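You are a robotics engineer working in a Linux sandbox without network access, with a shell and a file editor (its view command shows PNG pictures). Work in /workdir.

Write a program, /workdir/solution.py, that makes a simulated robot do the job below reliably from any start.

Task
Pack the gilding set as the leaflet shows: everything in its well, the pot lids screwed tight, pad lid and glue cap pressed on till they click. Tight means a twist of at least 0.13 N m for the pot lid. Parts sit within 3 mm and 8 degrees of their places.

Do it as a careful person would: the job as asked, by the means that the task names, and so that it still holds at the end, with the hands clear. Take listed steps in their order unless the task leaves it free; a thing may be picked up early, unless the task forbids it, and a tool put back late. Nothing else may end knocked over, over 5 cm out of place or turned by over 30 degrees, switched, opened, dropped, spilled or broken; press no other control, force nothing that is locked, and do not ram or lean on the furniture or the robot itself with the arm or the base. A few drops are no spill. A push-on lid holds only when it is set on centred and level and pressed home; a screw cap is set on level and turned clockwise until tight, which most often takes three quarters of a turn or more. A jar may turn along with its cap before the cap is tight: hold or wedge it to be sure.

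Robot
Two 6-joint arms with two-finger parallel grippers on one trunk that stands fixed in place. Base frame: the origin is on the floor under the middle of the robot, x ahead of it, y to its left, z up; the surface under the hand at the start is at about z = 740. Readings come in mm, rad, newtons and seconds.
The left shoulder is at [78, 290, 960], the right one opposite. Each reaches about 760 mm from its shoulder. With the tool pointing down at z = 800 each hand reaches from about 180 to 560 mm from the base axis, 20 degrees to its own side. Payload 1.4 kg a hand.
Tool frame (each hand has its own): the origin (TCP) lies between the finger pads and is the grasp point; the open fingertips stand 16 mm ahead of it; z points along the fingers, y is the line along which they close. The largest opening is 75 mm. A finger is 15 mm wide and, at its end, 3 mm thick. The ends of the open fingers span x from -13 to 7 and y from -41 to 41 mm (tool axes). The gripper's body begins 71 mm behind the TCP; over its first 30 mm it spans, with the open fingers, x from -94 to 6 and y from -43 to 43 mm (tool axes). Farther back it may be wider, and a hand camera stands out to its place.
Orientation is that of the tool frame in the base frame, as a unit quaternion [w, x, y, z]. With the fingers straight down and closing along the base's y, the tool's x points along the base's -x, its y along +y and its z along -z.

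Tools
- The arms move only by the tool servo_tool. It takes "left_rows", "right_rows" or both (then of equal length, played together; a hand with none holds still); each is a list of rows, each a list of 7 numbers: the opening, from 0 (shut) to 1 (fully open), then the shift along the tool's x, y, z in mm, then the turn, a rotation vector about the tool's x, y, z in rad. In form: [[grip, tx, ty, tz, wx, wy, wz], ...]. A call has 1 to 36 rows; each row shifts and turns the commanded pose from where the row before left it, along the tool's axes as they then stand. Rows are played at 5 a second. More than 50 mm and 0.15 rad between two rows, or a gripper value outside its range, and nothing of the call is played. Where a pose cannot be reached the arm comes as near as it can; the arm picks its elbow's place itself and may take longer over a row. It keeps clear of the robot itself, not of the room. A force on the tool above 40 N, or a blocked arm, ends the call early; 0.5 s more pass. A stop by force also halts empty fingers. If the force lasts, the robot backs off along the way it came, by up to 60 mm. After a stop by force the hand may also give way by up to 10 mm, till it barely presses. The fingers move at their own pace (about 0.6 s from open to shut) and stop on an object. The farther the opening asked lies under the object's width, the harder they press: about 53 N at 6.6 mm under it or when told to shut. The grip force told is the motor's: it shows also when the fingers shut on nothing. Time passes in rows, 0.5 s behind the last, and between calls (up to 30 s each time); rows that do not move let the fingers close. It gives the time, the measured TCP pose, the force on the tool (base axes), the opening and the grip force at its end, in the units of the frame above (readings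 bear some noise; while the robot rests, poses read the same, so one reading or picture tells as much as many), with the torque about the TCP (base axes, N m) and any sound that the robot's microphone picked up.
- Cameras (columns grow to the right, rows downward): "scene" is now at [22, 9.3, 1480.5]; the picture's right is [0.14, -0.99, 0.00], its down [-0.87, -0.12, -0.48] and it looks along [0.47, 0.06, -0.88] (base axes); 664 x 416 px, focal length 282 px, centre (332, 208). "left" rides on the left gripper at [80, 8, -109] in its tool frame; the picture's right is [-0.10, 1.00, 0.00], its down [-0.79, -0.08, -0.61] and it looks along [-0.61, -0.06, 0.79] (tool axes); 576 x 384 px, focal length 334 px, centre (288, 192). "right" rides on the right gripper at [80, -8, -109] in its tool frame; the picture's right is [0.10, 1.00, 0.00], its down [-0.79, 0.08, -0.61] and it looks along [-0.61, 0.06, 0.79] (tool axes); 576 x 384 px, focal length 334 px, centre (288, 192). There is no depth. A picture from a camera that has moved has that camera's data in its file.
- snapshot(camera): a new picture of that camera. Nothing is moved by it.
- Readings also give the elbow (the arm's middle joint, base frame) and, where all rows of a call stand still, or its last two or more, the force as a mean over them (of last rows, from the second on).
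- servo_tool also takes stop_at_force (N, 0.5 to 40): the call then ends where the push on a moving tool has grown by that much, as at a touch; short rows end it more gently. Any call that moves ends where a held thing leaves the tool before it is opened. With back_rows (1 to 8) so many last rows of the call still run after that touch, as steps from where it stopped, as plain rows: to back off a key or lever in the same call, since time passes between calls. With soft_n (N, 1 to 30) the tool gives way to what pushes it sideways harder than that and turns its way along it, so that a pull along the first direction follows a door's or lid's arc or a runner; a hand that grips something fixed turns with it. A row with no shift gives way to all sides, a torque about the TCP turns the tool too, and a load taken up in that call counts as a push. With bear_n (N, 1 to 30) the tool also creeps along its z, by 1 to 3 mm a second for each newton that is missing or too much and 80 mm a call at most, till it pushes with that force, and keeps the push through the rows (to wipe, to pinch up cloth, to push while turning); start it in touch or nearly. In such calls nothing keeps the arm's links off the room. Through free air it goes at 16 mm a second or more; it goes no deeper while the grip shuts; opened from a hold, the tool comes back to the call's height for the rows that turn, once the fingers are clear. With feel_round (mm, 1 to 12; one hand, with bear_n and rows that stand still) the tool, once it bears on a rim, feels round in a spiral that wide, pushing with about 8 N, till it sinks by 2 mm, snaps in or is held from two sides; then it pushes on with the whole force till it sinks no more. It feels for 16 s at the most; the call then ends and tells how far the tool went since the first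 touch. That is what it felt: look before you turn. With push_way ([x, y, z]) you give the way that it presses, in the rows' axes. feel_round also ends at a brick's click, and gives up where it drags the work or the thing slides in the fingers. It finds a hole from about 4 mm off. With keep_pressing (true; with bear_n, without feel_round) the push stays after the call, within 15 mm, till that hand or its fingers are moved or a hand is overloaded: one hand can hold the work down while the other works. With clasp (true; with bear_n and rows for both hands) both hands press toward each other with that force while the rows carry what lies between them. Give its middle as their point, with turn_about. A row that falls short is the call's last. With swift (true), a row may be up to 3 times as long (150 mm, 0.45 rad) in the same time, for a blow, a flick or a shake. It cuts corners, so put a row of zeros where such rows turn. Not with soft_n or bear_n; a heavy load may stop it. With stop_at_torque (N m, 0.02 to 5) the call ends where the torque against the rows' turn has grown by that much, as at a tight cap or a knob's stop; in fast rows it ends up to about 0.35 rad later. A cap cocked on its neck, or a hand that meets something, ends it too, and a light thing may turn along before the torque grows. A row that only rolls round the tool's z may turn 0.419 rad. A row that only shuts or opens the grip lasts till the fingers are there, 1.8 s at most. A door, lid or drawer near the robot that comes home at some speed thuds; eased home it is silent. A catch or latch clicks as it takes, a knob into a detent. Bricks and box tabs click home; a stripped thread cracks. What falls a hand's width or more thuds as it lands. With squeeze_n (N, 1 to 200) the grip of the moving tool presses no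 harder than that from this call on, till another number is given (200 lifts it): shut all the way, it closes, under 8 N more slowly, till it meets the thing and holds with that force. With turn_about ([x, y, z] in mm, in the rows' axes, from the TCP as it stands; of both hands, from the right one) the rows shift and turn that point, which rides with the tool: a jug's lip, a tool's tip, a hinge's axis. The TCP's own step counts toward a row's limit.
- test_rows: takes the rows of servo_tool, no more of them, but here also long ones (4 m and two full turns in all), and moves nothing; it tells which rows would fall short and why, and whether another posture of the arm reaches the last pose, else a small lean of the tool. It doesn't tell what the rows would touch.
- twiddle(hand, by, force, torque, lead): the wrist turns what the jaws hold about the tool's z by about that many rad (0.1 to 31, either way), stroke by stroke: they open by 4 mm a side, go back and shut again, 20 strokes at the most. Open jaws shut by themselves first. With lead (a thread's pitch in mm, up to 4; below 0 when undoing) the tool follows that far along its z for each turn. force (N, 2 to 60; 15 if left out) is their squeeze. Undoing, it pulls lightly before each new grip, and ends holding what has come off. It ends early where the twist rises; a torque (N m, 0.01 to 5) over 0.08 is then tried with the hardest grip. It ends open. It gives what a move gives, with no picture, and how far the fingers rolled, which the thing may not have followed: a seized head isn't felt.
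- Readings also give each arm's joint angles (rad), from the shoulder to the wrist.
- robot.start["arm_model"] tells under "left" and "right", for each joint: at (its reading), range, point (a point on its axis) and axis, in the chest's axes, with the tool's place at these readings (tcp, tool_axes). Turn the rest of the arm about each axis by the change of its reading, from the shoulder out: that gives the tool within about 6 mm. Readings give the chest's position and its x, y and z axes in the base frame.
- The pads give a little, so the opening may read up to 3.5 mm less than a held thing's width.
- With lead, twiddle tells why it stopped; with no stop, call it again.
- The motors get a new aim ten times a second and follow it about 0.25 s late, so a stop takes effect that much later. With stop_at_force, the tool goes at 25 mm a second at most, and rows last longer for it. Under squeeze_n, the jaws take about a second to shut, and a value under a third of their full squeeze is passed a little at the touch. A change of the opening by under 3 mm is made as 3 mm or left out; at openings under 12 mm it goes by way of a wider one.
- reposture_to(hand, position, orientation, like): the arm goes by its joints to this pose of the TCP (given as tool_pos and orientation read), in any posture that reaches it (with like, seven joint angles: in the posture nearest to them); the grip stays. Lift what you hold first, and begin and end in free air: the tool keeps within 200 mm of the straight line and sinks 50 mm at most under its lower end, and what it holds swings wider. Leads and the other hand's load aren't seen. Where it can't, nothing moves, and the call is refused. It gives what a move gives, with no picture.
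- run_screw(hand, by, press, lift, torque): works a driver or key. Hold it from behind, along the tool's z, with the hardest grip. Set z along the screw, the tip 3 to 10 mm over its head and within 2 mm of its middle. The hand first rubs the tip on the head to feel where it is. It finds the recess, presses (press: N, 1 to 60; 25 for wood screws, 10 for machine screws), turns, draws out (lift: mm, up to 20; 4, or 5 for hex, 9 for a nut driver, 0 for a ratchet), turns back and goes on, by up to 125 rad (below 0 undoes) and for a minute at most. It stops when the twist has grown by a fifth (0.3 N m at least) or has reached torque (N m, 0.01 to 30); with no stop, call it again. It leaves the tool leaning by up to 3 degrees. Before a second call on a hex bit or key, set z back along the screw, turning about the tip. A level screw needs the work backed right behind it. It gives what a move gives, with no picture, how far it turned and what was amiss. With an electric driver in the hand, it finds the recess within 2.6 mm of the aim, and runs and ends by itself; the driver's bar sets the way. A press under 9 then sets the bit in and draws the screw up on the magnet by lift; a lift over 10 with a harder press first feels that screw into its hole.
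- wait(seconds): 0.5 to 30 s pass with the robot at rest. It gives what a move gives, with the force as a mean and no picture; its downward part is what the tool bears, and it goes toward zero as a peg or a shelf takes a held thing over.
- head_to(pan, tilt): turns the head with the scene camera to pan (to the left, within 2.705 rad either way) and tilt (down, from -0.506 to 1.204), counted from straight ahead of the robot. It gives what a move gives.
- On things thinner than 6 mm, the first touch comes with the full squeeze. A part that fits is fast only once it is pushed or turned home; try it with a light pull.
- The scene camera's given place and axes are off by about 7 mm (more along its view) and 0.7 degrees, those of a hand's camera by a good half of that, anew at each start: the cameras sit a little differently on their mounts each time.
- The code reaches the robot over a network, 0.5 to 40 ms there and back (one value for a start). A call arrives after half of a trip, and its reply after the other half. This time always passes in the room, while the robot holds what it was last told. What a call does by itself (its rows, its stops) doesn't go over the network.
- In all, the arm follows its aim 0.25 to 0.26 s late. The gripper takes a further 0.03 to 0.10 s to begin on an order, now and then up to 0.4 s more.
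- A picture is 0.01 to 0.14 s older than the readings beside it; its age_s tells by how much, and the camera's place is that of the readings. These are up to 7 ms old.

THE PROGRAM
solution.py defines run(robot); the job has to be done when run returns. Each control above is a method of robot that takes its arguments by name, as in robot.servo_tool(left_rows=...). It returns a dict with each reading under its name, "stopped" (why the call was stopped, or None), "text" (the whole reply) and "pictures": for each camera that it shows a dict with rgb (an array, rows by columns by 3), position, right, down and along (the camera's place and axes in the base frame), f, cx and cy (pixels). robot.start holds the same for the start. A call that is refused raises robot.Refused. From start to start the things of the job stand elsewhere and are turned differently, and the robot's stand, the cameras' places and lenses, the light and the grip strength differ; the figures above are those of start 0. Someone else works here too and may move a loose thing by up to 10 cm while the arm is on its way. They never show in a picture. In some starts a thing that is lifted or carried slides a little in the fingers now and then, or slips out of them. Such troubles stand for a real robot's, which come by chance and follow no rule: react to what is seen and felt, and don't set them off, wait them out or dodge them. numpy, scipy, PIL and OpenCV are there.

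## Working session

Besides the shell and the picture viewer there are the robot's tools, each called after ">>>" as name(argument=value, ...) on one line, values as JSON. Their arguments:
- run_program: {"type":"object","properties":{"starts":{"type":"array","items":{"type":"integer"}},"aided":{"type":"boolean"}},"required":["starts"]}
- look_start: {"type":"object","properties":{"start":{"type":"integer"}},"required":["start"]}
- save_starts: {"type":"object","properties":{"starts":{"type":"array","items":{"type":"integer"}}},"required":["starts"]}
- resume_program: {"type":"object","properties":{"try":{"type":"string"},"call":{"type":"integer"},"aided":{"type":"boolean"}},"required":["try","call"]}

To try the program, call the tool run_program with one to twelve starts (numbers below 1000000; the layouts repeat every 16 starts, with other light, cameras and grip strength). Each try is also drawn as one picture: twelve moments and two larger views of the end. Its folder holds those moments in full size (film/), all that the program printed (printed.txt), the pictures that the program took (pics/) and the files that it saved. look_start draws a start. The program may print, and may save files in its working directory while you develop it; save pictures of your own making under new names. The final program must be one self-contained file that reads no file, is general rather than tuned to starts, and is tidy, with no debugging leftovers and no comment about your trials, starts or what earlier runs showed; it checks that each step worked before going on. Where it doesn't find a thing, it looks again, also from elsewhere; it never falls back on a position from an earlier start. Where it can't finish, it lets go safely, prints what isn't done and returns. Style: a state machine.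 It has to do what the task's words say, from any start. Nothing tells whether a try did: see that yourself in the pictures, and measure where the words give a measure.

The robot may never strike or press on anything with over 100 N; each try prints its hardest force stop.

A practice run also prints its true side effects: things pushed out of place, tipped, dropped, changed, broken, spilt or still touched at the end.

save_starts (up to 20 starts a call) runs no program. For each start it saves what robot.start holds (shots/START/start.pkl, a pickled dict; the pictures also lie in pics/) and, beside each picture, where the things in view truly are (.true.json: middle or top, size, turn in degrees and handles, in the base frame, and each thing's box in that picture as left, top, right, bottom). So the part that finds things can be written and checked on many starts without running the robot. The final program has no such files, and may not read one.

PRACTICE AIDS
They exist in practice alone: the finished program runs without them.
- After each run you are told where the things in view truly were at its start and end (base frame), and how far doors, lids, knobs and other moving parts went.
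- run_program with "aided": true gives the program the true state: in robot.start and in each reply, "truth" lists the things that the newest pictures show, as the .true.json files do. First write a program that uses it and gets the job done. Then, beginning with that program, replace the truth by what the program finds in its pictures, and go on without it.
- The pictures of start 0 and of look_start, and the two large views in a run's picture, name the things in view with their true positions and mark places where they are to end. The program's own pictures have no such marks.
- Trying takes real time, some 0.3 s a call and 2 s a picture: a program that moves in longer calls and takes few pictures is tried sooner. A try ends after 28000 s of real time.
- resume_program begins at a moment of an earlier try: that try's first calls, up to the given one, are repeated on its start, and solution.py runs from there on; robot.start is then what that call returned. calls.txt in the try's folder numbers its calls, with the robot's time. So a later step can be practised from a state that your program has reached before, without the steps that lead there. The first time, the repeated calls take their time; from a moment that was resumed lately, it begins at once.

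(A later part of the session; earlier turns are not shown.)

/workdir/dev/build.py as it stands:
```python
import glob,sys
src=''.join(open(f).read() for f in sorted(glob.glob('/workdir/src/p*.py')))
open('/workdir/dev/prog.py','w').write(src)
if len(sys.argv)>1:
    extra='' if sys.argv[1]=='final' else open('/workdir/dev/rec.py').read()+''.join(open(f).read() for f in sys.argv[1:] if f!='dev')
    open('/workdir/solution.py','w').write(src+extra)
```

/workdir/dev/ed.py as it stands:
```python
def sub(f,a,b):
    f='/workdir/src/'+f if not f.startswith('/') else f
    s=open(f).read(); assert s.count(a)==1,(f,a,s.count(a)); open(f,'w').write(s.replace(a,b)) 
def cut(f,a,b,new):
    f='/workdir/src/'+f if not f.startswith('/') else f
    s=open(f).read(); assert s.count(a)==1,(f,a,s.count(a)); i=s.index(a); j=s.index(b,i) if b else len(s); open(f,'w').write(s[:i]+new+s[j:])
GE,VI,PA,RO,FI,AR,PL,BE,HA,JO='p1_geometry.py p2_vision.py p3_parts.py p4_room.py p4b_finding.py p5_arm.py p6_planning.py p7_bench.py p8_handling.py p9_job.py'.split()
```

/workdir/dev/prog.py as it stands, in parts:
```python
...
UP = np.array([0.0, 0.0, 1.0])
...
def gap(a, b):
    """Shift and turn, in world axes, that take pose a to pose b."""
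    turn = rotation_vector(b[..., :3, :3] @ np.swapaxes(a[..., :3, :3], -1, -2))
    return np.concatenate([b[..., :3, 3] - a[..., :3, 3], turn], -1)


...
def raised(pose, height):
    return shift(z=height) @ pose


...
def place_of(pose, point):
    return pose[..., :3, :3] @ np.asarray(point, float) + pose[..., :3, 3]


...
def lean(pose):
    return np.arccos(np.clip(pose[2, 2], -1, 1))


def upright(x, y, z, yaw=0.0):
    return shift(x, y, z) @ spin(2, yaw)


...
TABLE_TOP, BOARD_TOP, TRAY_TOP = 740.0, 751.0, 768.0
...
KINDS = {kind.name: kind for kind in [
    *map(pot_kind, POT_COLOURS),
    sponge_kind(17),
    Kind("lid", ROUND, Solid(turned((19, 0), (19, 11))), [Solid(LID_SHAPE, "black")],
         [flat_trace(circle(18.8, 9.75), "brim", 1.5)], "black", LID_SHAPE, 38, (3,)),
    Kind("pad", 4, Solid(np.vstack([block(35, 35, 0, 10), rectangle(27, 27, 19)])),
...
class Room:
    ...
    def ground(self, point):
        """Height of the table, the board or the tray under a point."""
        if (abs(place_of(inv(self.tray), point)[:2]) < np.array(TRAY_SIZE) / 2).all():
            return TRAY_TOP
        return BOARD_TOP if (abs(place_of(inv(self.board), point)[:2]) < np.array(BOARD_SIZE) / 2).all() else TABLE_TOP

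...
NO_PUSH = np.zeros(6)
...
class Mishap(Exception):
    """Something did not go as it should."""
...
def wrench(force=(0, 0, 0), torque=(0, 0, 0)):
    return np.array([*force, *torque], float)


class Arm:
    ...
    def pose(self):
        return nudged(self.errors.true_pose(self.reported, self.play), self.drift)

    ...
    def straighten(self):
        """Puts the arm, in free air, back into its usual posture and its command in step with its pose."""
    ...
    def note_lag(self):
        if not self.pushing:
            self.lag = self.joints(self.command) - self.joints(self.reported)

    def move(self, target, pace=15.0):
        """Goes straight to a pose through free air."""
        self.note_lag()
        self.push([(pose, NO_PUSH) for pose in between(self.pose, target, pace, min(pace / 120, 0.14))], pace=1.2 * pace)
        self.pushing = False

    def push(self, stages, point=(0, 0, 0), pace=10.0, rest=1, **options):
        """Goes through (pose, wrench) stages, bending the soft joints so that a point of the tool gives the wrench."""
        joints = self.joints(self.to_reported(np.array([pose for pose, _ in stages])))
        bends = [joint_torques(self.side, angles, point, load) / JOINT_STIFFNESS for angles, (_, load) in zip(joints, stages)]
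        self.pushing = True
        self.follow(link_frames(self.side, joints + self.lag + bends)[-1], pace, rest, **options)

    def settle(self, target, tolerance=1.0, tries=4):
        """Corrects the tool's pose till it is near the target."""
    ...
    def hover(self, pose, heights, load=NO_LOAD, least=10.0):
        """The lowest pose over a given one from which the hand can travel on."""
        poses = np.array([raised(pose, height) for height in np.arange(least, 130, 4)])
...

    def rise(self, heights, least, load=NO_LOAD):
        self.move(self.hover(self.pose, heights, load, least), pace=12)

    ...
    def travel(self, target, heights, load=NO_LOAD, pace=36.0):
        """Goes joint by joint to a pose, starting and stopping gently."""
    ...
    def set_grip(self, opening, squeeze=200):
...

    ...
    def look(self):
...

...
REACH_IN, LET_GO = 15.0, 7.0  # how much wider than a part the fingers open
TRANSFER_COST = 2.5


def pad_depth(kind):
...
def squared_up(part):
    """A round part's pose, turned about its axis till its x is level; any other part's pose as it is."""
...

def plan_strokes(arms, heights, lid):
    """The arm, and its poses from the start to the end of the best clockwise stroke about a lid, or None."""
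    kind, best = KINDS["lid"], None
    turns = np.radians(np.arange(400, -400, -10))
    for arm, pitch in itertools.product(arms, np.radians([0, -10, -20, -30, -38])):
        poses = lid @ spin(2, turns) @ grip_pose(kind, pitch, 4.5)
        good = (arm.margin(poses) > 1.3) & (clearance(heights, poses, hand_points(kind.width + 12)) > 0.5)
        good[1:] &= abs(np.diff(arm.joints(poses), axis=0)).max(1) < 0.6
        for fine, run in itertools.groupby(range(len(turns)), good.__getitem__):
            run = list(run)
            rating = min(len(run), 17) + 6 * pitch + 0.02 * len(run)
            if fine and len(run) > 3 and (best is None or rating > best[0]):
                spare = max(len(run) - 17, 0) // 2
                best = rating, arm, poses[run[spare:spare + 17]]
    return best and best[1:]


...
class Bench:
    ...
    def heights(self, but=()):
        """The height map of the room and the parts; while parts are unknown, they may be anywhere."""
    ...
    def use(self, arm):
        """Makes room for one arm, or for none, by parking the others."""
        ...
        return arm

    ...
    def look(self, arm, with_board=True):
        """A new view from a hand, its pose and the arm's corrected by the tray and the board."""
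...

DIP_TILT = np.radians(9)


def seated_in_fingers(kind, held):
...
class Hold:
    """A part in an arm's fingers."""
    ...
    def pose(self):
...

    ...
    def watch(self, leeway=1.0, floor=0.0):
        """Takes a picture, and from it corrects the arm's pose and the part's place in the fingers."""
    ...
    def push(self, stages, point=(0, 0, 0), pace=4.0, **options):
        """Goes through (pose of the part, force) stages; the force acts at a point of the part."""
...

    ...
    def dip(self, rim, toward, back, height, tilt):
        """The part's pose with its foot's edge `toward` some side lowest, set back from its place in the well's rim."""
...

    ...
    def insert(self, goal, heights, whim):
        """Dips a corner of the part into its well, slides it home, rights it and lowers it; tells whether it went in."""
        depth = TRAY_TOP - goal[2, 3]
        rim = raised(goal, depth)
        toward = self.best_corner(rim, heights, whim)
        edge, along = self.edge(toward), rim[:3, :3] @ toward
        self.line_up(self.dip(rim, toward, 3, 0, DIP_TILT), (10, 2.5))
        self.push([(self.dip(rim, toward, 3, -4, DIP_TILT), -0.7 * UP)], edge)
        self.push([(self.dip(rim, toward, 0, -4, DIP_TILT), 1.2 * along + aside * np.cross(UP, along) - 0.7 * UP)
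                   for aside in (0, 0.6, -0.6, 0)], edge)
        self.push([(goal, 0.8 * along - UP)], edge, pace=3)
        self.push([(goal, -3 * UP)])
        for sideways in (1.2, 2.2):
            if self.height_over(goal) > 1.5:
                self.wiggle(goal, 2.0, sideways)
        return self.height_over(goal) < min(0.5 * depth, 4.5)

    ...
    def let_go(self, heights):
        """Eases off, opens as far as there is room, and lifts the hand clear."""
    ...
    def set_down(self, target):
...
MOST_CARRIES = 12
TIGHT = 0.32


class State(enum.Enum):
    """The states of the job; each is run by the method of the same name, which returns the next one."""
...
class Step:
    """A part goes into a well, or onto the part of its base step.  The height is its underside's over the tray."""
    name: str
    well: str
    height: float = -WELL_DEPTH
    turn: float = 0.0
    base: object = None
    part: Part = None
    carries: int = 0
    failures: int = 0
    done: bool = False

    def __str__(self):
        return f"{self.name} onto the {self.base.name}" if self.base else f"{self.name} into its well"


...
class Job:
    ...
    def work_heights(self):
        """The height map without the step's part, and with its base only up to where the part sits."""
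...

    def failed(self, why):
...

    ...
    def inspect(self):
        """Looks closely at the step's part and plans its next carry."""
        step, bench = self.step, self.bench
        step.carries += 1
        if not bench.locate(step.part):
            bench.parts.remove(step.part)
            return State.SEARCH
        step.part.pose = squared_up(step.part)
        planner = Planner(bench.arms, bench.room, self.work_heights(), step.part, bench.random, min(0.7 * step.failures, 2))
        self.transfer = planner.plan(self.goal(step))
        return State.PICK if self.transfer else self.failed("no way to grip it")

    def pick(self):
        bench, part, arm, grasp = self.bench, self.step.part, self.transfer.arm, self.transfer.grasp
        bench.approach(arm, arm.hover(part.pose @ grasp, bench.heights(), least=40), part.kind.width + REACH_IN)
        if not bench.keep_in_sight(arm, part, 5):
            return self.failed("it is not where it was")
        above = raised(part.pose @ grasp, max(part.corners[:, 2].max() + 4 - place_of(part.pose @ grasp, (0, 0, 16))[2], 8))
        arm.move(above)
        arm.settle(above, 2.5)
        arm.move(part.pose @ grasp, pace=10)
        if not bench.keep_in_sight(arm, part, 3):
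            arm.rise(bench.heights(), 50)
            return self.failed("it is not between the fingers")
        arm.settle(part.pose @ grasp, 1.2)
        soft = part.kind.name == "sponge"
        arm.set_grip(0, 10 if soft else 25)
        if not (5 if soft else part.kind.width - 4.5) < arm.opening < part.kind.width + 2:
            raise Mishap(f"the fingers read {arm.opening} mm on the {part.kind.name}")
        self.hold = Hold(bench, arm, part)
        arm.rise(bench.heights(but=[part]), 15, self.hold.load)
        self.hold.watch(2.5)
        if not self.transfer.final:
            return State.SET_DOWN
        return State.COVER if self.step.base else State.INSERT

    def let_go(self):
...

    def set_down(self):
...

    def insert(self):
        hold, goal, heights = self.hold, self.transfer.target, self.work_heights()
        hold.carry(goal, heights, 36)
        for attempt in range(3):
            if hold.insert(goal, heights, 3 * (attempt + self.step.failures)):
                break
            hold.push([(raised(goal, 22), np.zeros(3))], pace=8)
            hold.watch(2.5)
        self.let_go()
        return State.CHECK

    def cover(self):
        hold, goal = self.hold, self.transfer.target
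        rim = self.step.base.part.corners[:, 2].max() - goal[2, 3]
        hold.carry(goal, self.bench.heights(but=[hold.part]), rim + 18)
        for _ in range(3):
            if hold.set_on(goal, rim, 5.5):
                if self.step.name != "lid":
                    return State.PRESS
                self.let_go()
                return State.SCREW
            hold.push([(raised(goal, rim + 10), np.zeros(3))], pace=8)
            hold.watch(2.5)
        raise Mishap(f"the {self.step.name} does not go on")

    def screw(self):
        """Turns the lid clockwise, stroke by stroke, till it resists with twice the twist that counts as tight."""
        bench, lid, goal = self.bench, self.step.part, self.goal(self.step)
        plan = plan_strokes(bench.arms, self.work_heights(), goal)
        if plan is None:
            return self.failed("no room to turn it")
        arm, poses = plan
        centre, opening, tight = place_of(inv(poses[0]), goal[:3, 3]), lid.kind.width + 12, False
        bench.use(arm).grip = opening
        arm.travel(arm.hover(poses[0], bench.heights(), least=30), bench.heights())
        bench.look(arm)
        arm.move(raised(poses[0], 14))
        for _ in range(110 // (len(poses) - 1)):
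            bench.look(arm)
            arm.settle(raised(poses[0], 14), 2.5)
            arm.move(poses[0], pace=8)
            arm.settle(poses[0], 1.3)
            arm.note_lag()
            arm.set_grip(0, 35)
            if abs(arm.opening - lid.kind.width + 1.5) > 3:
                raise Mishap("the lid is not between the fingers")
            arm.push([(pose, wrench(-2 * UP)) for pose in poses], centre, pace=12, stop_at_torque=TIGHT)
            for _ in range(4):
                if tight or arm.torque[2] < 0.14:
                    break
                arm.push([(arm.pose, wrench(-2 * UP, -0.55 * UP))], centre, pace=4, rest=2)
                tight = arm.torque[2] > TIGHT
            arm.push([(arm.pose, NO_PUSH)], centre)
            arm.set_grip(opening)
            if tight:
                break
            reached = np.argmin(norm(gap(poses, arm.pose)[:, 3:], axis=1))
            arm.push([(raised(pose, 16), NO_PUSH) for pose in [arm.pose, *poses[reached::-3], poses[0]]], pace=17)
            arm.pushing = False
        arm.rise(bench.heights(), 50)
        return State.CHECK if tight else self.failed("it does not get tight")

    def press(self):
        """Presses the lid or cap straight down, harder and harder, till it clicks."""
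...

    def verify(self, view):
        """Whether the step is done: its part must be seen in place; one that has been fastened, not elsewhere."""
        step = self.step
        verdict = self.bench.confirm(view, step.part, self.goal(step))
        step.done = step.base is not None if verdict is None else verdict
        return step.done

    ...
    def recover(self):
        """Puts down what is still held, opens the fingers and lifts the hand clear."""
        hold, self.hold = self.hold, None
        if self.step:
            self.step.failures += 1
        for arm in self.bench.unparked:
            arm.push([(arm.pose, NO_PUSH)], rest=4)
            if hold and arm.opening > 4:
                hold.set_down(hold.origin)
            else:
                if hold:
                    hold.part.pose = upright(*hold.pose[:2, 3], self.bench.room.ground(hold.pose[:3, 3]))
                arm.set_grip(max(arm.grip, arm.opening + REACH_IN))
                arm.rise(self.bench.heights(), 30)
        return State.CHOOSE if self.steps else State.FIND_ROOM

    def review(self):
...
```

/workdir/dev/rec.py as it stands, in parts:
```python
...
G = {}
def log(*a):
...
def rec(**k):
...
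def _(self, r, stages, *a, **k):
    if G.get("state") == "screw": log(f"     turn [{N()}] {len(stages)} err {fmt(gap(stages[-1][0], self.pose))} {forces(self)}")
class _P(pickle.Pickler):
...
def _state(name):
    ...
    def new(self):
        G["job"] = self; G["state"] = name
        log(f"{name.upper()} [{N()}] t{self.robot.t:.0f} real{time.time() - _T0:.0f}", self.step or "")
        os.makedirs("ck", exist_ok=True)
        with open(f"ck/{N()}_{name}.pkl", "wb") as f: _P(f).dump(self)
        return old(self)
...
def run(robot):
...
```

```bash
cd /workdir && awk '/^INSERT \[2162\]/,/^CHECK \[2192\]/' runs/024_start16/log.txt | grep "push" | cut -c1-150;  awk '/^INSERT \[2133\]/,/^CHECK \[2149\]/' runs/024_start16/log.txt | grep "push" | cut -c1-150; awk '/^CHOOSE \[185\]/,/^CHOOSE \[251\]/' runs/024_start17/log.txt | cut -c1-190 | sed 's/drift \[[^]]*\]//'
```

```text
     push [2172] [-0.  -0.  -0.7] err [-1.6 -1.6 12.5 -6.1  6.  -0. ] F [-1.3 -0.8 -0.4] T [-0.02  0.03 -0.04] w 23.2
     push [2173] [ 0.8  0.9 -0.7] err [ 2.   2.1 11.5 -5.8  6.  -0.2] F [-4.7 -2.5  0.6] T [ 0.02 -0.01 -0.03] w 23.2
     push [2174] [ 0.6  0.6 -1. ] err [ 0.7  1.5 10.3 -0.2  0.1  0. ] F [1.6 2.2 4.3] T [-0.13  0.   -0.06] w 23.2
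     push [2175] [-0. -0. -3.] err [ 0.6  1.1  9.6  0.  -0.1 -0. ] F [-2.6 -1.6  4.5] T [-0.06 -0.01  0.02] w 23.2
     push [2176] [-0. -0. -2.] err [ 1.2  1.  10.   0.2 -0.2 -0.1] F [ 0.  -0.7  3.9] T [-0.05  0.    0.03] w 23.2
     push [2177] [-0. -0. -2.] err [ 1.3  0.6 10.  -0.1  0.2 -0.1] F [-2.7 -3.4  2.9] T [-0.02 -0.07  0.01] w 23.2
     push [2178] [0. 0. 0.] err [ 0.9  0.4 20.6 -0.2  0.5 -0.2] F [-7.5 -4.8 -1.9] T [ 0.06 -0.08 -0.07] w 23.2
     push [2186] [-0.  -0.  -0.7] err [ 3.  -1.2 11.4 -6.1 -6.7 -0.1] F [ 1.2  1.3 -0.6] T [-0.01 -0.01  0.  ] w 23.2
     push [2187] [-0.9  0.8 -0.7] err [-2.3  1.7  7.9 -6.1 -6.3  0.3] F [ 0.1 -0.7 -0.5] T [-0.04 -0.01 -0.03] w 23.2
     push [2188] [-0.6  0.6 -1. ] err [-1.8  0.7  2.9 -0.2 -0.5  0.1] F [-0.2  0.9  0.6] T [-0.1  -0.02 -0.04] w 23.2
     push [2189] [-0. -0. -3.] err [-1.  -0.4  1.1 -0.3 -0.4 -0.1] F [-1.9 -0.6  3. ] T [ 0.   -0.01 -0.01] w 23.2
     push [2190] [-0.  -0.  -0.4] err [-0.3 -0.   2.  -0.4 -0.5 -0. ] F [ 1.8  1.3 -0.1] T [-0.02  0.01 -0.01] w 23.2
     push [2141] [-0.  -0.  -0.7] err [-1.8 -2.1  9.3 -6.5  6.7 -0.1] F [ 0.9 -0.3  4. ] T [ 0.   -0.12  0.03] w 23.2
     push [2142] [ 0.8  0.9 -0.7] err [ 0.4  2.1  4.2 -6.1  6.6 -0.2] F [-0.8 -0.7  0.1] T [-0.01  0.03  0.02] w 23.2
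     push [2143] [ 0.6  0.6 -1. ] err [-0.1  0.6  2.6 -0.   0.7 -0.2] F [ 1.3 -1.1  3.9] T [ 0.03  0.01 -0.02] w 23.2
     push [2144] [-0. -0. -3.] err [-1.3 -0.1  2.2 -0.1  0.5 -0.3] F [-1.4 -0.6  5. ] T [ 0.04  0.05 -0.01] w 23.2
     push [2145] [-0. -0. -2.] err [-0.9 -0.2  2.4 -0.   0.1 -0.2] F [ 2.  -0.8  3.1] T [ 0.05  0.04 -0.01] w 23.2
     push [2146] [-0. -0. -2.] err [-0.6  0.1  2.3  0.1  0.2 -0.2] F [-0.1  1.4  4. ] T [0.05 0.03 0.04] w 23.2
     push [2147] [-0.  -0.  -0.4] err [-0.7  0.1  2.7  0.1  0.3 -0.3] F [-4.6  2.4  0.1] T [0.04 0.02 0.01] w 23.2
CHOOSE [185] t343 real302 blue pot into its well
INSPECT [185] t343 real302 green pot into its well
   again green pot v187  r0.89 moved 1 est-true [-1.   1.2 -0.2] tilt 1/0 yaw 38/38
   plan left final False pitch 0 z 31 to [362.8  37.4 751. ] margins 11.5 8.2
PICK [187] t349 real307 green pot into its well
   keep green pot v189  True r1.19 est-true [-0.3  0.6 -0.4] tilt 1/0 yaw 38/38
   keep green pot v192  True r1.15 est-true [ 0.   0.3 -0.9] tilt 1/0 yaw 38/38
   gripped 35.3 off plan [ 0.8 -0.  -0.4  0.  -0.2  0. ]
   watch green pot v197  s0.76 n184 moved [-0.2 -0.1  0.2 -0.   0.7  0.1] est-true [-0.1  0.5 -2.4] tilt 1/1 yaw 39/39
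SET_DOWN [197] t364 real318 green pot into its well
   watch green pot v200  s0.76 n185 moved [-0.3  0.1  0.4  0.   0.1  0.1] est-true [-0.7 -0.8 -2.8] tilt 0/2 yaw -60/-60
   watch green pot v202  s0.70 n169 moved [ 0.   0.1 -0.1 -0.   0.1  0.1] est-true [-0.5 -0.6 -2.8] tilt 0/1 yaw -60/-60
     push [205] [-0.  -0.  -1.5] err [ 0.6 -0.1 -0.8 -0.1 -0.1 -0.2] F [0.2 0.2 0.6] T [ 0.03  0.02 -0.02] w 35.3
     push [206] [-0.  -0.  -0.4] err [ 0.1 -0.5 -1.6 -0.1 -0.2 -0.2] F [ 0.5  0.6 -0.1] T [-0.03 -0.03 -0.04] w 35.3
CHOOSE [208] t378 real332 green pot into its well
INSPECT [208] t378 real332 green pot into its well
   again green pot v210  r1.10 moved 2 est-true [-1.1 -1.3 -0.2] tilt 0/0 yaw 31/-60
   plan right final True pitch -10 z 32 to [522.9 -95.2 756. ] margins 5.6 3.2
PICK [210] t383 real335 green pot into its well
   keep green pot v213  True r0.89 est-true [-0.7 -0.9 -0.4] tilt 0/0 yaw 29/-60
   keep green pot v216  True r0.96 est-true [-0.9 -1.1 -0.5] tilt 1/0 yaw 30/-60
   gripped 35.3 off plan [ 1.7  0.  -0.9 -0.  -0.1 -0. ]
   watch green pot v220  s0.63 n151 moved [-1.7 -0.1  0.2 -0.   0.3  0.1] est-true [-0.9 -0.5 -1.7] tilt 1/1 yaw 29/-60
INSERT [220] t402 real349 green pot into its well
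   watch green pot v223  s0.67 n162 moved [-0.1 -0.   0.1  0.   0.2  0.2] est-true [-0.4 -0.5 -0.2] tilt 1/1 yaw -179/91
   watch green pot v225  s0.62 n150 moved [ 0.1 -0.1 -0.1  0.1  0.2 -0.2] est-true [-0.9 -0.8 -0.3] tilt 8/8 yaw 180/90
   watch green pot v227  s0.64 n154 moved [ 0.   0.   0.   0.   0.1 -0.1] est-true [-0.4 -0.6 -0.1] tilt 9/10 yaw -179/90
     push [230] [-0.  -0.  -0.7] err [ 0.4 -1.9 11.3 -6.4 -6.4 -0.2] F [-0.7 -1.9  1.5] T [0.02 0.01 0.02] w 35.3
     push [231] [-0.8  0.8 -0.7] err [-3.8  2.9 10.9 -6.3 -6.   0. ] F [-1.8 -1.5 -0.2] T [-0.06 -0.05 -0.01] w 35.3
     push [232] [-0.6  0.6 -1. ] err [-3.8  7.6 11.4  0.8  0.1  0.1] F [-2.   0.   2.9] T [-0.02  0.01  0.02] w 35.3
     push [233] [-0. -0. -3.] err [-3.   5.9 10.3  0.4  0.1  0.4] F [-6.7 -0.5  4.5] T [ 0.01 -0.06  0.02] w 35.3
     push [234] [-0. -0. -2.] err [ 2.6  6.2 10.7  1.2 -0.8 -0.2] F [-6.8 -1.   2.3] T [ 0.05  0.02 -0.04] w 35.3
     push [235] [-0. -0. -2.] err [ 0.9  3.6  9.9  0.7 -0.5 -0.4] F [-8.5 -1.3  4.3] T [0.12 0.01 0.07] w 35.3
     push [236] [0. 0. 0.] err [-1.   2.1 21.4  0.4  0.3 -0.3] F [-7.3 -1.5 -1.2] T [ 0.07 -0.03 -0.01] w 35.3
   watch green pot v237  s0.64 n153 moved [-0.2  0.1 -0.1 -0.  -0.4  0.1] est-true [-0.4 -0.3 -0.5] tilt 0/1 yaw 180/90
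   watch green pot v238  s0.65 n156 moved [ 0.1  0.  -0.1 -0.  -0.   0. ] est-true [-0.7 -0.4 -0.5] tilt 0/1 yaw 180/90
   watch green pot v240  s0.62 n148 moved [ 0.1 -0.1 -0.   0.   0.3 -0.1] est-true [-0.4 -0.5 -0. ] tilt 8/8 yaw 180/89
   watch green pot v242  s0.65 n156 moved [ 0.   0.  -0.1  0.   0.1 -0. ] est-true [-0.5 -0.9 -0.3] tilt 9/9 yaw -180/90
     push [244] [-0.  -0.  -0.7] err [ 0.5 -3.6  7.  -6.6 -6.4  0.1] F [2.7 1.1 2. ] T [-0.08  0.07  0.  ] w 35.3
     push [245] [-0.8  0.8 -0.7] err [-2.3  0.7  6.  -6.5 -6.1  0.2] F [2.4 0.  0.7] T [ 0.    0.05 -0.02] w 35.3
     push [246] [-0.6  0.6 -1. ] err [-2.8  0.3  0.4 -0.5  0.3  0.1] F [-3.5 -0.8  1.7] T [-0.05 -0.1  -0.05] w 35.3
     push [247] [-0. -0. -3.] err [-2.3 -1.6 -0.2 -0.6  0.2  0.1] F [-0.1  0.3  3.1] T [-0.02 -0.09 -0.02] w 35.3
     push [248] [-0.  -0.  -0.4] err [-1.9 -0.8  0.  -0.7  0.1  0.3] F [ 0.7 -0.6  1. ] T [0.01 0.   0.01] w 35.3
CHECK [250] t450 real429 green pot into its well
   sits green pot v251  True [r1.07 e13.2 [-0.4  0.5 -0.1] 0] [r1.11 e14.0 [-0.3  0.  -1. ] 1] [r1.14 e14.4 [ 0.1 -0.3 -1.6] 3] [r1.04 e12.4 [ 0.3 -0.8 -
CHOOSE [251] t450 real430 green pot into its well
```

```bash
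cd /workdir/dev && cat > /tmp/e3.py <<'EOF'
from ed import *
sub(HA, '''        self.push([(self.dip(rim, toward, 3, -4, DIP_TILT), -0.7 * UP)], edge)
''', '''        for sink in (4, 6.5, 9):
            self.push([(self.dip(rim, toward, 3, -sink, DIP_TILT), -0.7 * UP)], edge)
            if place_of(self.pose, edge)[2] < TRAY_TOP - 1.8:
                break
''')
sub(JO, 'TIGHT = 0.32\n', 'TIGHT = 0.2  # N m as read: the 0.13 asked for, and the joints\' friction\n')
sub(JO, '''    failures: int = 0
''', '''    failures: int = 0
    turned: float = 0.0
''')
sub(JO, '''        step.part.pose = squared_up(step.part)
''', '''        offset = gap(self.goal(step), step.part.pose)
        if step.name == "lid" and norm(offset[:2]) < 4 and abs(offset[2]) < 6 and lean(step.part.pose) < 0.12:
            return State.SCREW
        step.part.pose = squared_up(step.part)
''')
sub(JO, '''        self.hold = Hold(bench, arm, part)
''', '''        self.hold, self.step.turned, arm.clicked = Hold(bench, arm, part), 0.0, False
''')
cut(JO, '''        for attempt in range(3):
            if hold.insert''', '''    def cover(self):''', '''        for attempt in range(3):
            if hold.insert(goal, heights, 3 * (attempt + self.step.failures)):
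                self.let_go()
                return State.CHECK
            hold.push([(raised(goal, 22), np.zeros(3))], pace=8)
            hold.watch(2.5)
        raise Mishap(f"the {self.step.name} does not go in")

''')
cut(JO, '''    def screw(self):''', '''    def verify(self, view):''', '''    def screw(self):
        """Turns the lid clockwise, stroke by stroke, till it resists and does so again from the start of a new grip."""
        bench, step, goal = self.bench, self.step, self.goal(self.step)
        plan = plan_strokes(bench.arms, self.work_heights(), goal, bench.random, min(step.failures, 3))
        if plan is None:
            return self.failed("no room to turn it")
        arm, poses = plan
        bench.use(arm).grip = KINDS["lid"].width + 12
        arm.travel(arm.hover(poses[0], bench.heights(), least=30), bench.heights())
        bench.look(arm)
        arm.move(raised(poses[0], 14))
        resisted = tight = False
        for _ in range(4 + 70 // len(poses)):
            steps, resists = stroke(bench, arm, poses, goal[:3, 3], min(35 + 5 * step.failures, 45))
            step.turned += steps * STROKE_STEP
            resisted, tight = resists, resisted and resists and steps == 0
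            if tight:
                break
            reached = np.argmin(norm(gap(poses, arm.pose)[:, 3:], axis=1))
            arm.push([(raised(pose, 16), NO_PUSH) for pose in [arm.pose, *poses[reached::-3], poses[0]]], pace=17)
            arm.pushing = False
        arm.rise(bench.heights(), 50)
        if not tight:
            return self.failed("it does not get tight")
        return State.CHECK if step.turned > np.pi or step.failures > 2 else self.failed("it jams too early")

    def press(self):
        """Presses the lid or cap straight down, harder and harder, till it clicks."""
        hold = self.hold
        start, force = hold.pose, 2.0
        while not hold.arm.clicked and force < 35 and norm(gap(start, hold.pose)[:2]) < 5:
            force += 3
            hold.push([(hold.pose, -force * UP)], pace=8, rest=2, squeeze_n=max(25, 1.7 * force))
        hold.push([(hold.pose, -less * UP) for less in np.linspace(force, 1, 8)], pace=15)
        self.let_go()
        return State.CHECK if hold.arm.clicked else self.failed("no click")

''')
sub(JO, "TIGHT = 0.2  # N m as read: the 0.13 asked for, and the joints' friction\n", "")
sub(HA, 'DIP_TILT = np.radians(9)\n', "DIP_TILT = np.radians(9)\nTIGHT = 0.2  # N m as read: the 0.13 that is asked for and the joints' friction\n")
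open('/workdir/src/'+HA,'a').write('''

def stroke(bench, arm, poses, centre, squeeze):
    """Grips a lid from just above, turns it till it resists, and opens; tells the steps turned and whether it resisted."""
    opening = arm.grip
    bench.look(arm)
    arm.settle(raised(poses[0], 14), 2.5)
    arm.move(poses[0], pace=8)
    arm.settle(poses[0], 1.3)
    arm.note_lag()
    arm.set_grip(0, squeeze)
    if abs(arm.opening - KINDS["lid"].width + 1.5) > 3:
        raise Mishap("the lid is not between the fingers")
    steps, resists = 0, False
    while steps < len(poses) - 1 and not resists:
        piece = poses[steps + 1:steps + 4]
        arm.push([(pose, wrench(-2 * UP)) for pose in piece], place_of(inv(poses[0]), centre), pace=12)
        resists = arm.torque[2] > TIGHT
        steps += 0 if resists else len(piece)
    arm.push([(arm.pose, NO_PUSH)])
    arm.set_grip(opening)
    return steps, resists
''')
sub(PL, 'TRANSFER_COST = 2.5\n', 'TRANSFER_COST = 2.5\nSTROKE_STEP = np.radians(10)\n')
sub(PL, 'def plan_strokes(arms, heights, lid):', 'def plan_strokes(arms, heights, lid, random, whim):')
sub(PL, 'turns = np.radians(np.arange(400, -400, -10))', 'turns = np.arange(40, -40, -1) * STROKE_STEP')
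sub(PL, 'rating = min(len(run), 17) + 6 * pitch + 0.02 * len(run)', 'rating = min(len(run), 16) + 6 * pitch + 0.02 * len(run) + 2 * whim * random.random()')
sub(PL, '''spare = max(len(run) - 17, 0) // 2
                best = rating, arm, poses[run[spare:spare + 17]]''', '''spare = max(len(run) - 16, 0) // 2
                best = rating, arm, poses[run[spare:spare + 16]]''')
cut(JO, '''        for arm in self.bench.unparked:
            arm.push([(arm.pose''', '''        return State.CHOOSE if self.steps''', '''        for arm in self.bench.unparked:
            arm.push([(arm.pose, NO_PUSH)], rest=4)
            if hold and arm.opening > 4 and not arm.clicked:
                hold.set_down(hold.origin)
            else:
                if hold and not arm.clicked:
                    hold.part.pose = upright(*hold.pose[:2, 3], self.bench.room.ground(hold.pose[:3, 3]))
                arm.set_grip(max(arm.grip, arm.opening + REACH_IN))
                arm.rise(self.bench.heights(), 30)
            arm.straighten()
''')
sub('/workdir/dev/rec.py', '''        G["job"] = self; G["state"] = name
''', '''        G["job"] = self; G["state"] = name
        if name == "choose" and (self.robot.t > 3000 or sum(s.failures for s in self.steps) > 7): log("!! GIVING UP"); return State.FINISH
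''')
sub('/workdir/dev/rec.py', '''    if G.get("state") == "screw": log(''', '''    if G.get("state") == "screw" and self.grip == 0: log(''')
EOF
PYTHONPATH=. python /tmp/e3.py; cd .. && python dev/build.py dev && python -c "
import sys; sys.path.insert(0,'dev'); import prog" && free -m
```

```text
               total        used        free      shared  buff/cache   available
Mem:            3984         379        3491          13         348        3605
Swap:              0           0           0
```

>>> run_program(starts=[33,19,20,26,21,22], aided=true)

```text
start 33: the program ran to its end; ended at 1719 s after 1020 calls; force stops 0; side effects: none; picture: runs/026_start33/film.png
truly, at the start (base frame, mm): magenta flake pot middle [569.0, 249.0, 766.0], turned -127.0 degrees; gold flake pot middle [400.0, 312.0, 766.0], turned -46.0 degrees; blue flake pot middle [464.0, 336.0, 766.0], turned 80.0 degrees; green flake pot middle [376.0, 233.0, 766.0], turned 38.0 degrees; set sponge middle [332.0, -163.0, 763.0], turned -32.0 degrees; set sponge middle [347.0, -265.0, 763.0], turned -90.0 degrees; felt glue pad middle [488.0, -411.0, 749.0], turned -69.0 degrees; new star stamp middle [412.0, -279.0, 772.0], turned -48.0 degrees; new heart stamp middle [515.0, -347.0, 772.0], turned 77.0 degrees; tacky glue dropper middle [643.0, -278.0, 752.0], turned 92.0 degrees; stubby dusting brush middle [632.0, -402.0, 754.0], turned 56.0 degrees; pot lid middle [332.0, 300.0, 756.0], turned -90.0 degrees; pot lid middle [365.0, 110.0, 756.0], turned -123.0 degrees; pot lid middle [287.0, 106.0, 755.0], turned -66.0 degrees; pot lid middle [552.0, 358.0, 756.0], turned 117.0 degrees; glue pad lid middle [487.0, -279.0, 757.0], turned -46.0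 degrees
truly, at the end (base frame, mm): magenta flake pot middle [522.0, 102.0, 771.0], turned -92.0 degrees; gold flake pot middle [522.0, 34.0, 771.0], turned -2.0 degrees; blue flake pot middle [522.0, -34.0, 771.0], turned -2.0 degrees; green flake pot middle [522.0, -102.0, 771.0], turned -93.0 degrees; set sponge middle [447.0, 122.0, 768.0], turned 90.0 degrees; set sponge middle [448.0, 88.0, 768.0], turned 90.0 degrees; felt glue pad middle [448.0, 44.0, 772.0], turned 0.0 degrees; new star stamp middle [447.0, -2.0, 777.0], turned -90.0 degrees; new heart stamp middle [447.0, -42.0, 777.0], turned -90.0 degrees; tacky glue dropper middle [447.0, -82.0, 786.0], turned 66.0 degrees; stubby dusting brush middle [448.0, -122.0, 788.0], turned -117.0 degrees; pot lid middle [522.0, -34.0, 782.0], turned 95.0 degrees; pot lid middle [522.0, 102.0, 782.0], turned 166.0 degrees; pot lid middle [522.0, 34.0, 782.0], turned 47.0 degrees; pot lid middle [522.0, -102.0, 782.0], turned -11.0 degrees; glue pad lid middle [448.0, 44.0, 779.0], turned -90.0 degrees

start 19: the program ran to its end; ended at 1753 s after 1028 calls; force stops 0; side effects: none; picture: runs/026_start19/film.png
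truly, at the start (base frame, mm): magenta flake pot middle [277.0, 407.0, 761.0], turned 110.0 degrees; gold flake pot middle [407.0, 350.0, 766.0], turned -90.0 degrees; blue flake pot middle [562.0, 309.0, 766.0], turned -141.0 degrees; green flake pot middle [301.0, 84.0, 766.0], turned -127.0 degrees; set sponge middle [403.0, -343.0, 758.0], turned -167.0 degrees; set sponge middle [347.0, -215.0, 763.0], turned -90.0 degrees; felt glue pad middle [368.0, 120.0, 760.0], turned 108.0 degrees; new star stamp middle [356.0, -276.0, 772.0], turned -132.0 degrees; new heart stamp middle [473.0, -299.0, 772.0], turned 25.0 degrees; stubby dusting brush middle [290.0, -339.0, 771.0], turned 146.0 degrees; pot lid middle [332.0, 350.0, 756.0], turned -90.0 degrees; pot lid middle [473.0, 278.0, 756.0], turned -147.0 degrees; pot lid middle [383.0, 427.0, 754.0], turned -44.0 degrees; pot lid middle [568.0, 232.0, 756.0], turned 81.0 degrees; glue pad lid middle [454.0, -216.0, 757.0], turned -104.0 degrees; dropper cap middle [295.0, -191.0, 759.0], turned -13.0 degrees
truly, at the end (base frame, mm): gold flake pot middle [522.0, 85.0, 771.0], turned 179.0 degrees; blue flake pot middle [522.0, 17.0, 771.0], turned -180.0 degrees; green flake pot middle [522.0, -52.0, 771.0], turned 89.0 degrees; set sponge middle [448.0, 139.0, 768.0], turned -90.0 degrees; set sponge middle [448.0, 172.0, 768.0], turned 90.0 degrees; felt glue pad middle [447.0, 95.0, 772.0], turned 91.0 degrees; new star stamp middle [448.0, 48.0, 777.0], turned 0.0 degrees; new heart stamp middle [447.0, 9.0, 777.0], turned -90.0 degrees; tacky glue dropper middle [447.0, -31.0, 786.0], turned 17.0 degrees; stubby dusting brush middle [448.0, -72.0, 788.0], turned -22.0 degrees; pot lid middle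 [522.0, 17.0, 782.0], turned 68.0 degrees; pot lid middle [522.0, 85.0, 782.0], turned 17.0 degrees; pot lid middle [522.0, -52.0, 782.0], turned 68.0 degrees; pot lid middle [522.0, 152.0, 782.0], turned -32.0 degrees; glue pad lid middle [447.0, 95.0, 779.0], turned -89.0 degrees; dropper cap middle [447.0, -31.0, 809.0], turned 118.0 degrees

start 20: the program ran to its end; ended at 489 s after 235 calls; force stops 0; side effects: none; picture: runs/026_start20/film.png
truly, at the start (base frame, mm): magenta flake pot middle [244.0, 346.0, 766.0], turned -84.0 degrees; gold flake pot middle [357.0, 400.0, 766.0], turned -90.0 degrees; blue flake pot middle [419.0, 450.0, 766.0], turned 32.0 degrees; green flake pot middle [212.0, 166.0, 758.0], turned 164.0 degrees; set sponge middle [523.0, -94.0, 763.0], turned -73.0 degrees; set sponge middle [297.0, -165.0, 763.0], turned -90.0 degrees; felt glue pad middle [308.0, 137.0, 760.0], turned 164.0 degrees; new star stamp middle [312.0, -255.0, 772.0], turned -21.0 degrees; new heart stamp middle [431.0, -213.0, 772.0], turned -17.0 degrees; tacky glue dropper middle [584.0, -216.0, 770.0], turned 162.0 degrees; stubby dusting brush middle [443.0, -316.0, 771.0], turned 112.0 degrees; pot lid middle [282.0, 400.0, 756.0], turned -90.0 degrees; pot lid middle [269.0, 259.0, 756.0], turned 101.0 degrees; pot lid middle [314.0, 485.0, 752.0], turned -39.0 degrees; glue pad lid middle [454.0, -161.0, 757.0], turned 77.0 degrees; dropper cap middle [532.0, -145.0, 759.0], turned -71.0 degrees
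truly, at the end (base frame, mm): magenta flake pot middle [472.0, 202.0, 771.0], turned -90.0 degrees; gold flake pot middle [472.0, 134.0, 771.0], turned -88.0 degrees; blue flake pot middle [471.0, 66.0, 771.0], turned 0.0 degrees; green flake pot middle [212.0, 166.0, 758.0], turned 164.0 degrees; set sponge middle [523.0, -94.0, 763.0], turned -73.0 degrees; set sponge middle [297.0, -165.0, 763.0], turned -90.0 degrees; felt glue pad middle [308.0, 137.0, 760.0], turned 164.0 degrees; new star stamp middle [312.0, -255.0, 772.0], turned -21.0 degrees; new heart stamp middle [431.0, -213.0, 772.0], turned -17.0 degrees; tacky glue dropper middle [584.0, -216.0, 770.0], turned 162.0 degrees; stubby dusting brush middle [443.0, -316.0, 771.0], turned 112.0 degrees; pot lid middle [282.0, 400.0, 756.0], turned -90.0 degrees; pot lid middle [269.0, 259.0, 756.0], turned 101.0 degrees; pot lid middle [682.0, 406.0, 745.0], turned 159.0 degrees; pot lid middle [314.0, 485.0, 752.0], turned -39.0 degrees; glue pad lid middle [454.0, -161.0, 757.0], turned 77.0 degrees

start 26: the program crashed; ended at 72 s after 33 calls; force stops 0; side effects: none; picture: runs/026_start26/film.png
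truly, at the start (base frame, mm): magenta flake pot middle [337.0, 497.0, 755.0], turned -57.0 degrees; gold flake pot middle [454.0, 449.0, 766.0], turned -111.0 degrees; blue flake pot middle [590.0, 294.0, 766.0], turned 81.0 degrees; green flake pot middle [547.0, 453.0, 766.0], turned 123.0 degrees; set sponge middle [321.0, -19.0, 752.0], turned 33.0 degrees; set sponge middle [420.0, -174.0, 763.0], turned -177.0 degrees; felt glue pad middle [538.0, -82.0, 760.0], turned -114.0 degrees; new star stamp middle [425.0, -242.0, 772.0], turned 158.0 degrees; new heart stamp middle [525.0, -256.0, 772.0], turned -38.0 degrees; tacky glue dropper middle [698.0, -172.0, 752.0], turned -90.0 degrees; stubby dusting brush middle [454.0, -313.0, 771.0], turned 48.0 degrees; pot lid middle [382.0, 400.0, 756.0], turned -90.0 degrees; pot lid middle [417.0, 158.0, 756.0], turned -76.0 degrees; pot lid middle [678.0, 357.0, 745.0], turned -19.0 degrees; pot lid middle [634.0, 478.0, 753.0], turned -109.0 degrees; glue pad lid middle [497.0, -180.0, 757.0], turned -90.0 degrees
truly, at the end (base frame, mm): magenta flake pot middle [337.0, 497.0, 755.0], turned -57.0 degrees; gold flake pot middle [454.0, 449.0, 766.0], turned -111.0 degrees; blue flake pot middle [590.0, 294.0, 766.0], turned 81.0 degrees; green flake pot middle [547.0, 453.0, 766.0], turned 123.0 degrees; set sponge middle [321.0, -19.0, 752.0], turned 33.0 degrees; set sponge middle [420.0, -174.0, 763.0], turned -177.0 degrees; felt glue pad middle [538.0, -82.0, 760.0], turned -114.0 degrees; new star stamp middle [425.0, -242.0, 772.0], turned 158.0 degrees; new heart stamp middle [525.0, -256.0, 772.0], turned -38.0 degrees; tacky glue dropper middle [698.0, -172.0, 752.0], turned -90.0 degrees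; stubby dusting brush middle [454.0, -313.0, 771.0], turned 48.0 degrees; pot lid middle [382.0, 400.0, 756.0], turned -90.0 degrees; pot lid middle [417.0, 158.0, 756.0], turned -76.0 degrees; pot lid middle [678.0, 357.0, 745.0], turned -19.0 degrees; pot lid middle [634.0, 478.0, 753.0], turned -109.0 degrees; glue pad lid middle [497.0, -180.0, 757.0], turned -90.0 degrees
solution.py:1495: RuntimeWarning: Mean of empty slice.
  order = [np.argmin(norm(joints - joints.mean(0), axis=1))]
  ret = um.true_divide(
Traceback (most recent call last):
  File "solution.py", line 2279, in run
    Job(Spy(robot)).run()
    ~~~~~~~~~~~~~~~~~~~^^
  File "solution.py", line 1942, in run
    state = getattr(self, state.name.lower())()
  File "solution.py", line 2269, in new
    return old(self)
  File "solution.py", line 1979, in calibrate
    views += self.bench.calibrate(arm)
             ~~~~~~~~~~~~~~~~~~~~^^^^^
  File "solution.py", line 1495, in calibrate
    order = [np.argmin(norm(joints - joints.mean(0), axis=1))]
             ~~~~~~~~~^^^^^^^^^^^^^^^^^^^^^^^^^^^^^^^^^^^^^^^
ValueError: attempt to get argmin of an empty sequence

start 21: the program crashed; ended at 71 s after 33 calls; force stops 0; side effects: none; picture: runs/026_start21/film.png
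truly, at the start (base frame, mm): magenta flake pot middle [329.0, 452.0, 762.0], turned 41.0 degrees; gold flake pot middle [457.0, 400.0, 766.0], turned -90.0 degrees; green flake pot middle [362.0, 241.0, 766.0], turned -120.0 degrees; set sponge middle [650.0, -64.0, 763.0], turned 20.0 degrees; set sponge middle [397.0, -165.0, 763.0], turned -90.0 degrees; felt glue pad middle [687.0, -159.0, 749.0], turned -18.0 degrees; new star stamp middle [420.0, -222.0, 772.0], turned -63.0 degrees; new heart stamp middle [555.0, -168.0, 772.0], turned -86.0 degrees; tacky glue dropper middle [639.0, 118.0, 781.0], turned 106.0 degrees; stubby dusting brush middle [368.0, -296.0, 771.0], turned 78.0 degrees; pot lid middle [448.0, 456.0, 756.0], turned 148.0 degrees; pot lid middle [337.0, 88.0, 755.0], turned -49.0 degrees; pot lid middle [328.0, 170.0, 752.0], turned 1.0 degrees; pot lid middle [537.0, 461.0, 756.0], turned -118.0 degrees; dropper cap middle [423.0, -79.0, 759.0], turned 109.0 degrees; gilding set project board middle [497.0, 100.0, 748.0], turned -90.0 degrees
truly, at the end (base frame, mm): magenta flake pot middle [329.0, 452.0, 762.0], turned 41.0 degrees; gold flake pot middle [457.0, 400.0, 766.0], turned -90.0 degrees; blue flake pot middle [650.0, 389.0, 766.0], turned 150.0 degrees; green flake pot middle [362.0, 241.0, 766.0], turned -120.0 degrees; set sponge middle [650.0, -64.0, 763.0], turned 20.0 degrees; set sponge middle [397.0, -165.0, 763.0], turned -90.0 degrees; felt glue pad middle [687.0, -159.0, 749.0], turned -18.0 degrees; new star stamp middle [420.0, -222.0, 772.0], turned -63.0 degrees; new heart stamp middle [555.0, -168.0, 772.0], turned -86.0 degrees; tacky glue dropper middle [639.0, 118.0, 781.0], turned 106.0 degrees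; stubby dusting brush middle [368.0, -296.0, 771.0], turned 78.0 degrees; pot lid middle [448.0, 456.0, 756.0], turned 148.0 degrees; pot lid middle [337.0, 88.0, 755.0], turned -49.0 degrees; pot lid middle [328.0, 170.0, 752.0], turned 1.0 degrees; pot lid middle [537.0, 461.0, 756.0], turned -118.0 degrees; glue pad lid middle [505.0, -214.0, 757.0], turned 101.0 degrees
solution.py:1495: RuntimeWarning: Mean of empty slice.
  order = [np.argmin(norm(joints - joints.mean(0), axis=1))]
  ret = um.true_divide(
Traceback (most recent call last):
  File "solution.py", line 2279, in run
    Job(Spy(robot)).run()
    ~~~~~~~~~~~~~~~~~~~^^
  File "solution.py", line 1942, in run
    state = getattr(self, state.name.lower())()
  File "solution.py", line 2269, in new
    return old(self)
  File "solution.py", line 1979, in calibrate
    views += self.bench.calibrate(arm)
             ~~~~~~~~~~~~~~~~~~~~^^^^^
  File "solution.py", line 1495, in calibrate
    order = [np.argmin(norm(joints - joints.mean(0), axis=1))]
             ~~~~~~~~~^^^^^^^^^^^^^^^^^^^^^^^^^^^^^^^^^^^^^^^
ValueError: attempt to get argmin of an empty sequence

start 22: the program ran to its end; ended at 243 s after 111 calls; force stops 0; side effects: none; picture: runs/026_start22/film.png
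truly, at the start (base frame, mm): magenta flake pot middle [222.0, 298.0, 760.0], turned -176.0 degrees; gold flake pot middle [359.0, 441.0, 766.0], turned -70.0 degrees; blue flake pot middle [456.0, 490.0, 761.0], turned 145.0 degrees; green flake pot middle [297.0, 102.0, 766.0], turned 175.0 degrees; set sponge middle [280.0, -322.0, 752.0], turned 118.0 degrees; set sponge middle [337.0, -176.0, 763.0], turned -114.0 degrees; felt glue pad middle [534.0, -101.0, 760.0], turned 86.0 degrees; new star stamp middle [329.0, -247.0, 772.0], turned 109.0 degrees; new heart stamp middle [447.0, -255.0, 772.0], turned -58.0 degrees; tacky glue dropper middle [535.0, 159.0, 781.0], turned -77.0 degrees; stubby dusting brush middle [467.0, -332.0, 771.0], turned -116.0 degrees; pot lid middle [282.0, 400.0, 756.0], turned -90.0 degrees; pot lid middle [418.0, 372.0, 756.0], turned -161.0 degrees; pot lid middle [222.0, 389.0, 745.0], turned -97.0 degrees; pot lid middle [556.0, 325.0, 755.0], turned 43.0 degrees; dropper cap middle [399.0, -292.0, 748.0], turned -35.0 degrees
truly, at the end (base frame, mm): magenta flake pot middle [222.0, 298.0, 760.0], turned -176.0 degrees; gold flake pot middle [359.0, 441.0, 766.0], turned -70.0 degrees; blue flake pot middle [456.0, 490.0, 761.0], turned 145.0 degrees; green flake pot middle [297.0, 102.0, 766.0], turned 175.0 degrees; set sponge middle [280.0, -322.0, 752.0], turned 118.0 degrees; set sponge middle [337.0, -176.0, 763.0], turned -114.0 degrees; felt glue pad middle [534.0, -101.0, 760.0], turned 86.0 degrees; new star stamp middle [329.0, -247.0, 772.0], turned 109.0 degrees; new heart stamp middle [447.0, -255.0, 772.0], turned -58.0 degrees; tacky glue dropper middle [535.0, 159.0, 781.0], turned -77.0 degrees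; stubby dusting brush middle [467.0, -332.0, 771.0], turned -116.0 degrees; pot lid middle [282.0, 400.0, 756.0], turned -90.0 degrees; pot lid middle [418.0, 372.0, 756.0], turned -161.0 degrees; pot lid middle [222.0, 389.0, 745.0], turned -97.0 degrees; pot lid middle [556.0, 325.0, 755.0], turned 43.0 degrees; glue pad lid middle [457.0, -192.0, 757.0], turned -123.0 degrees
```

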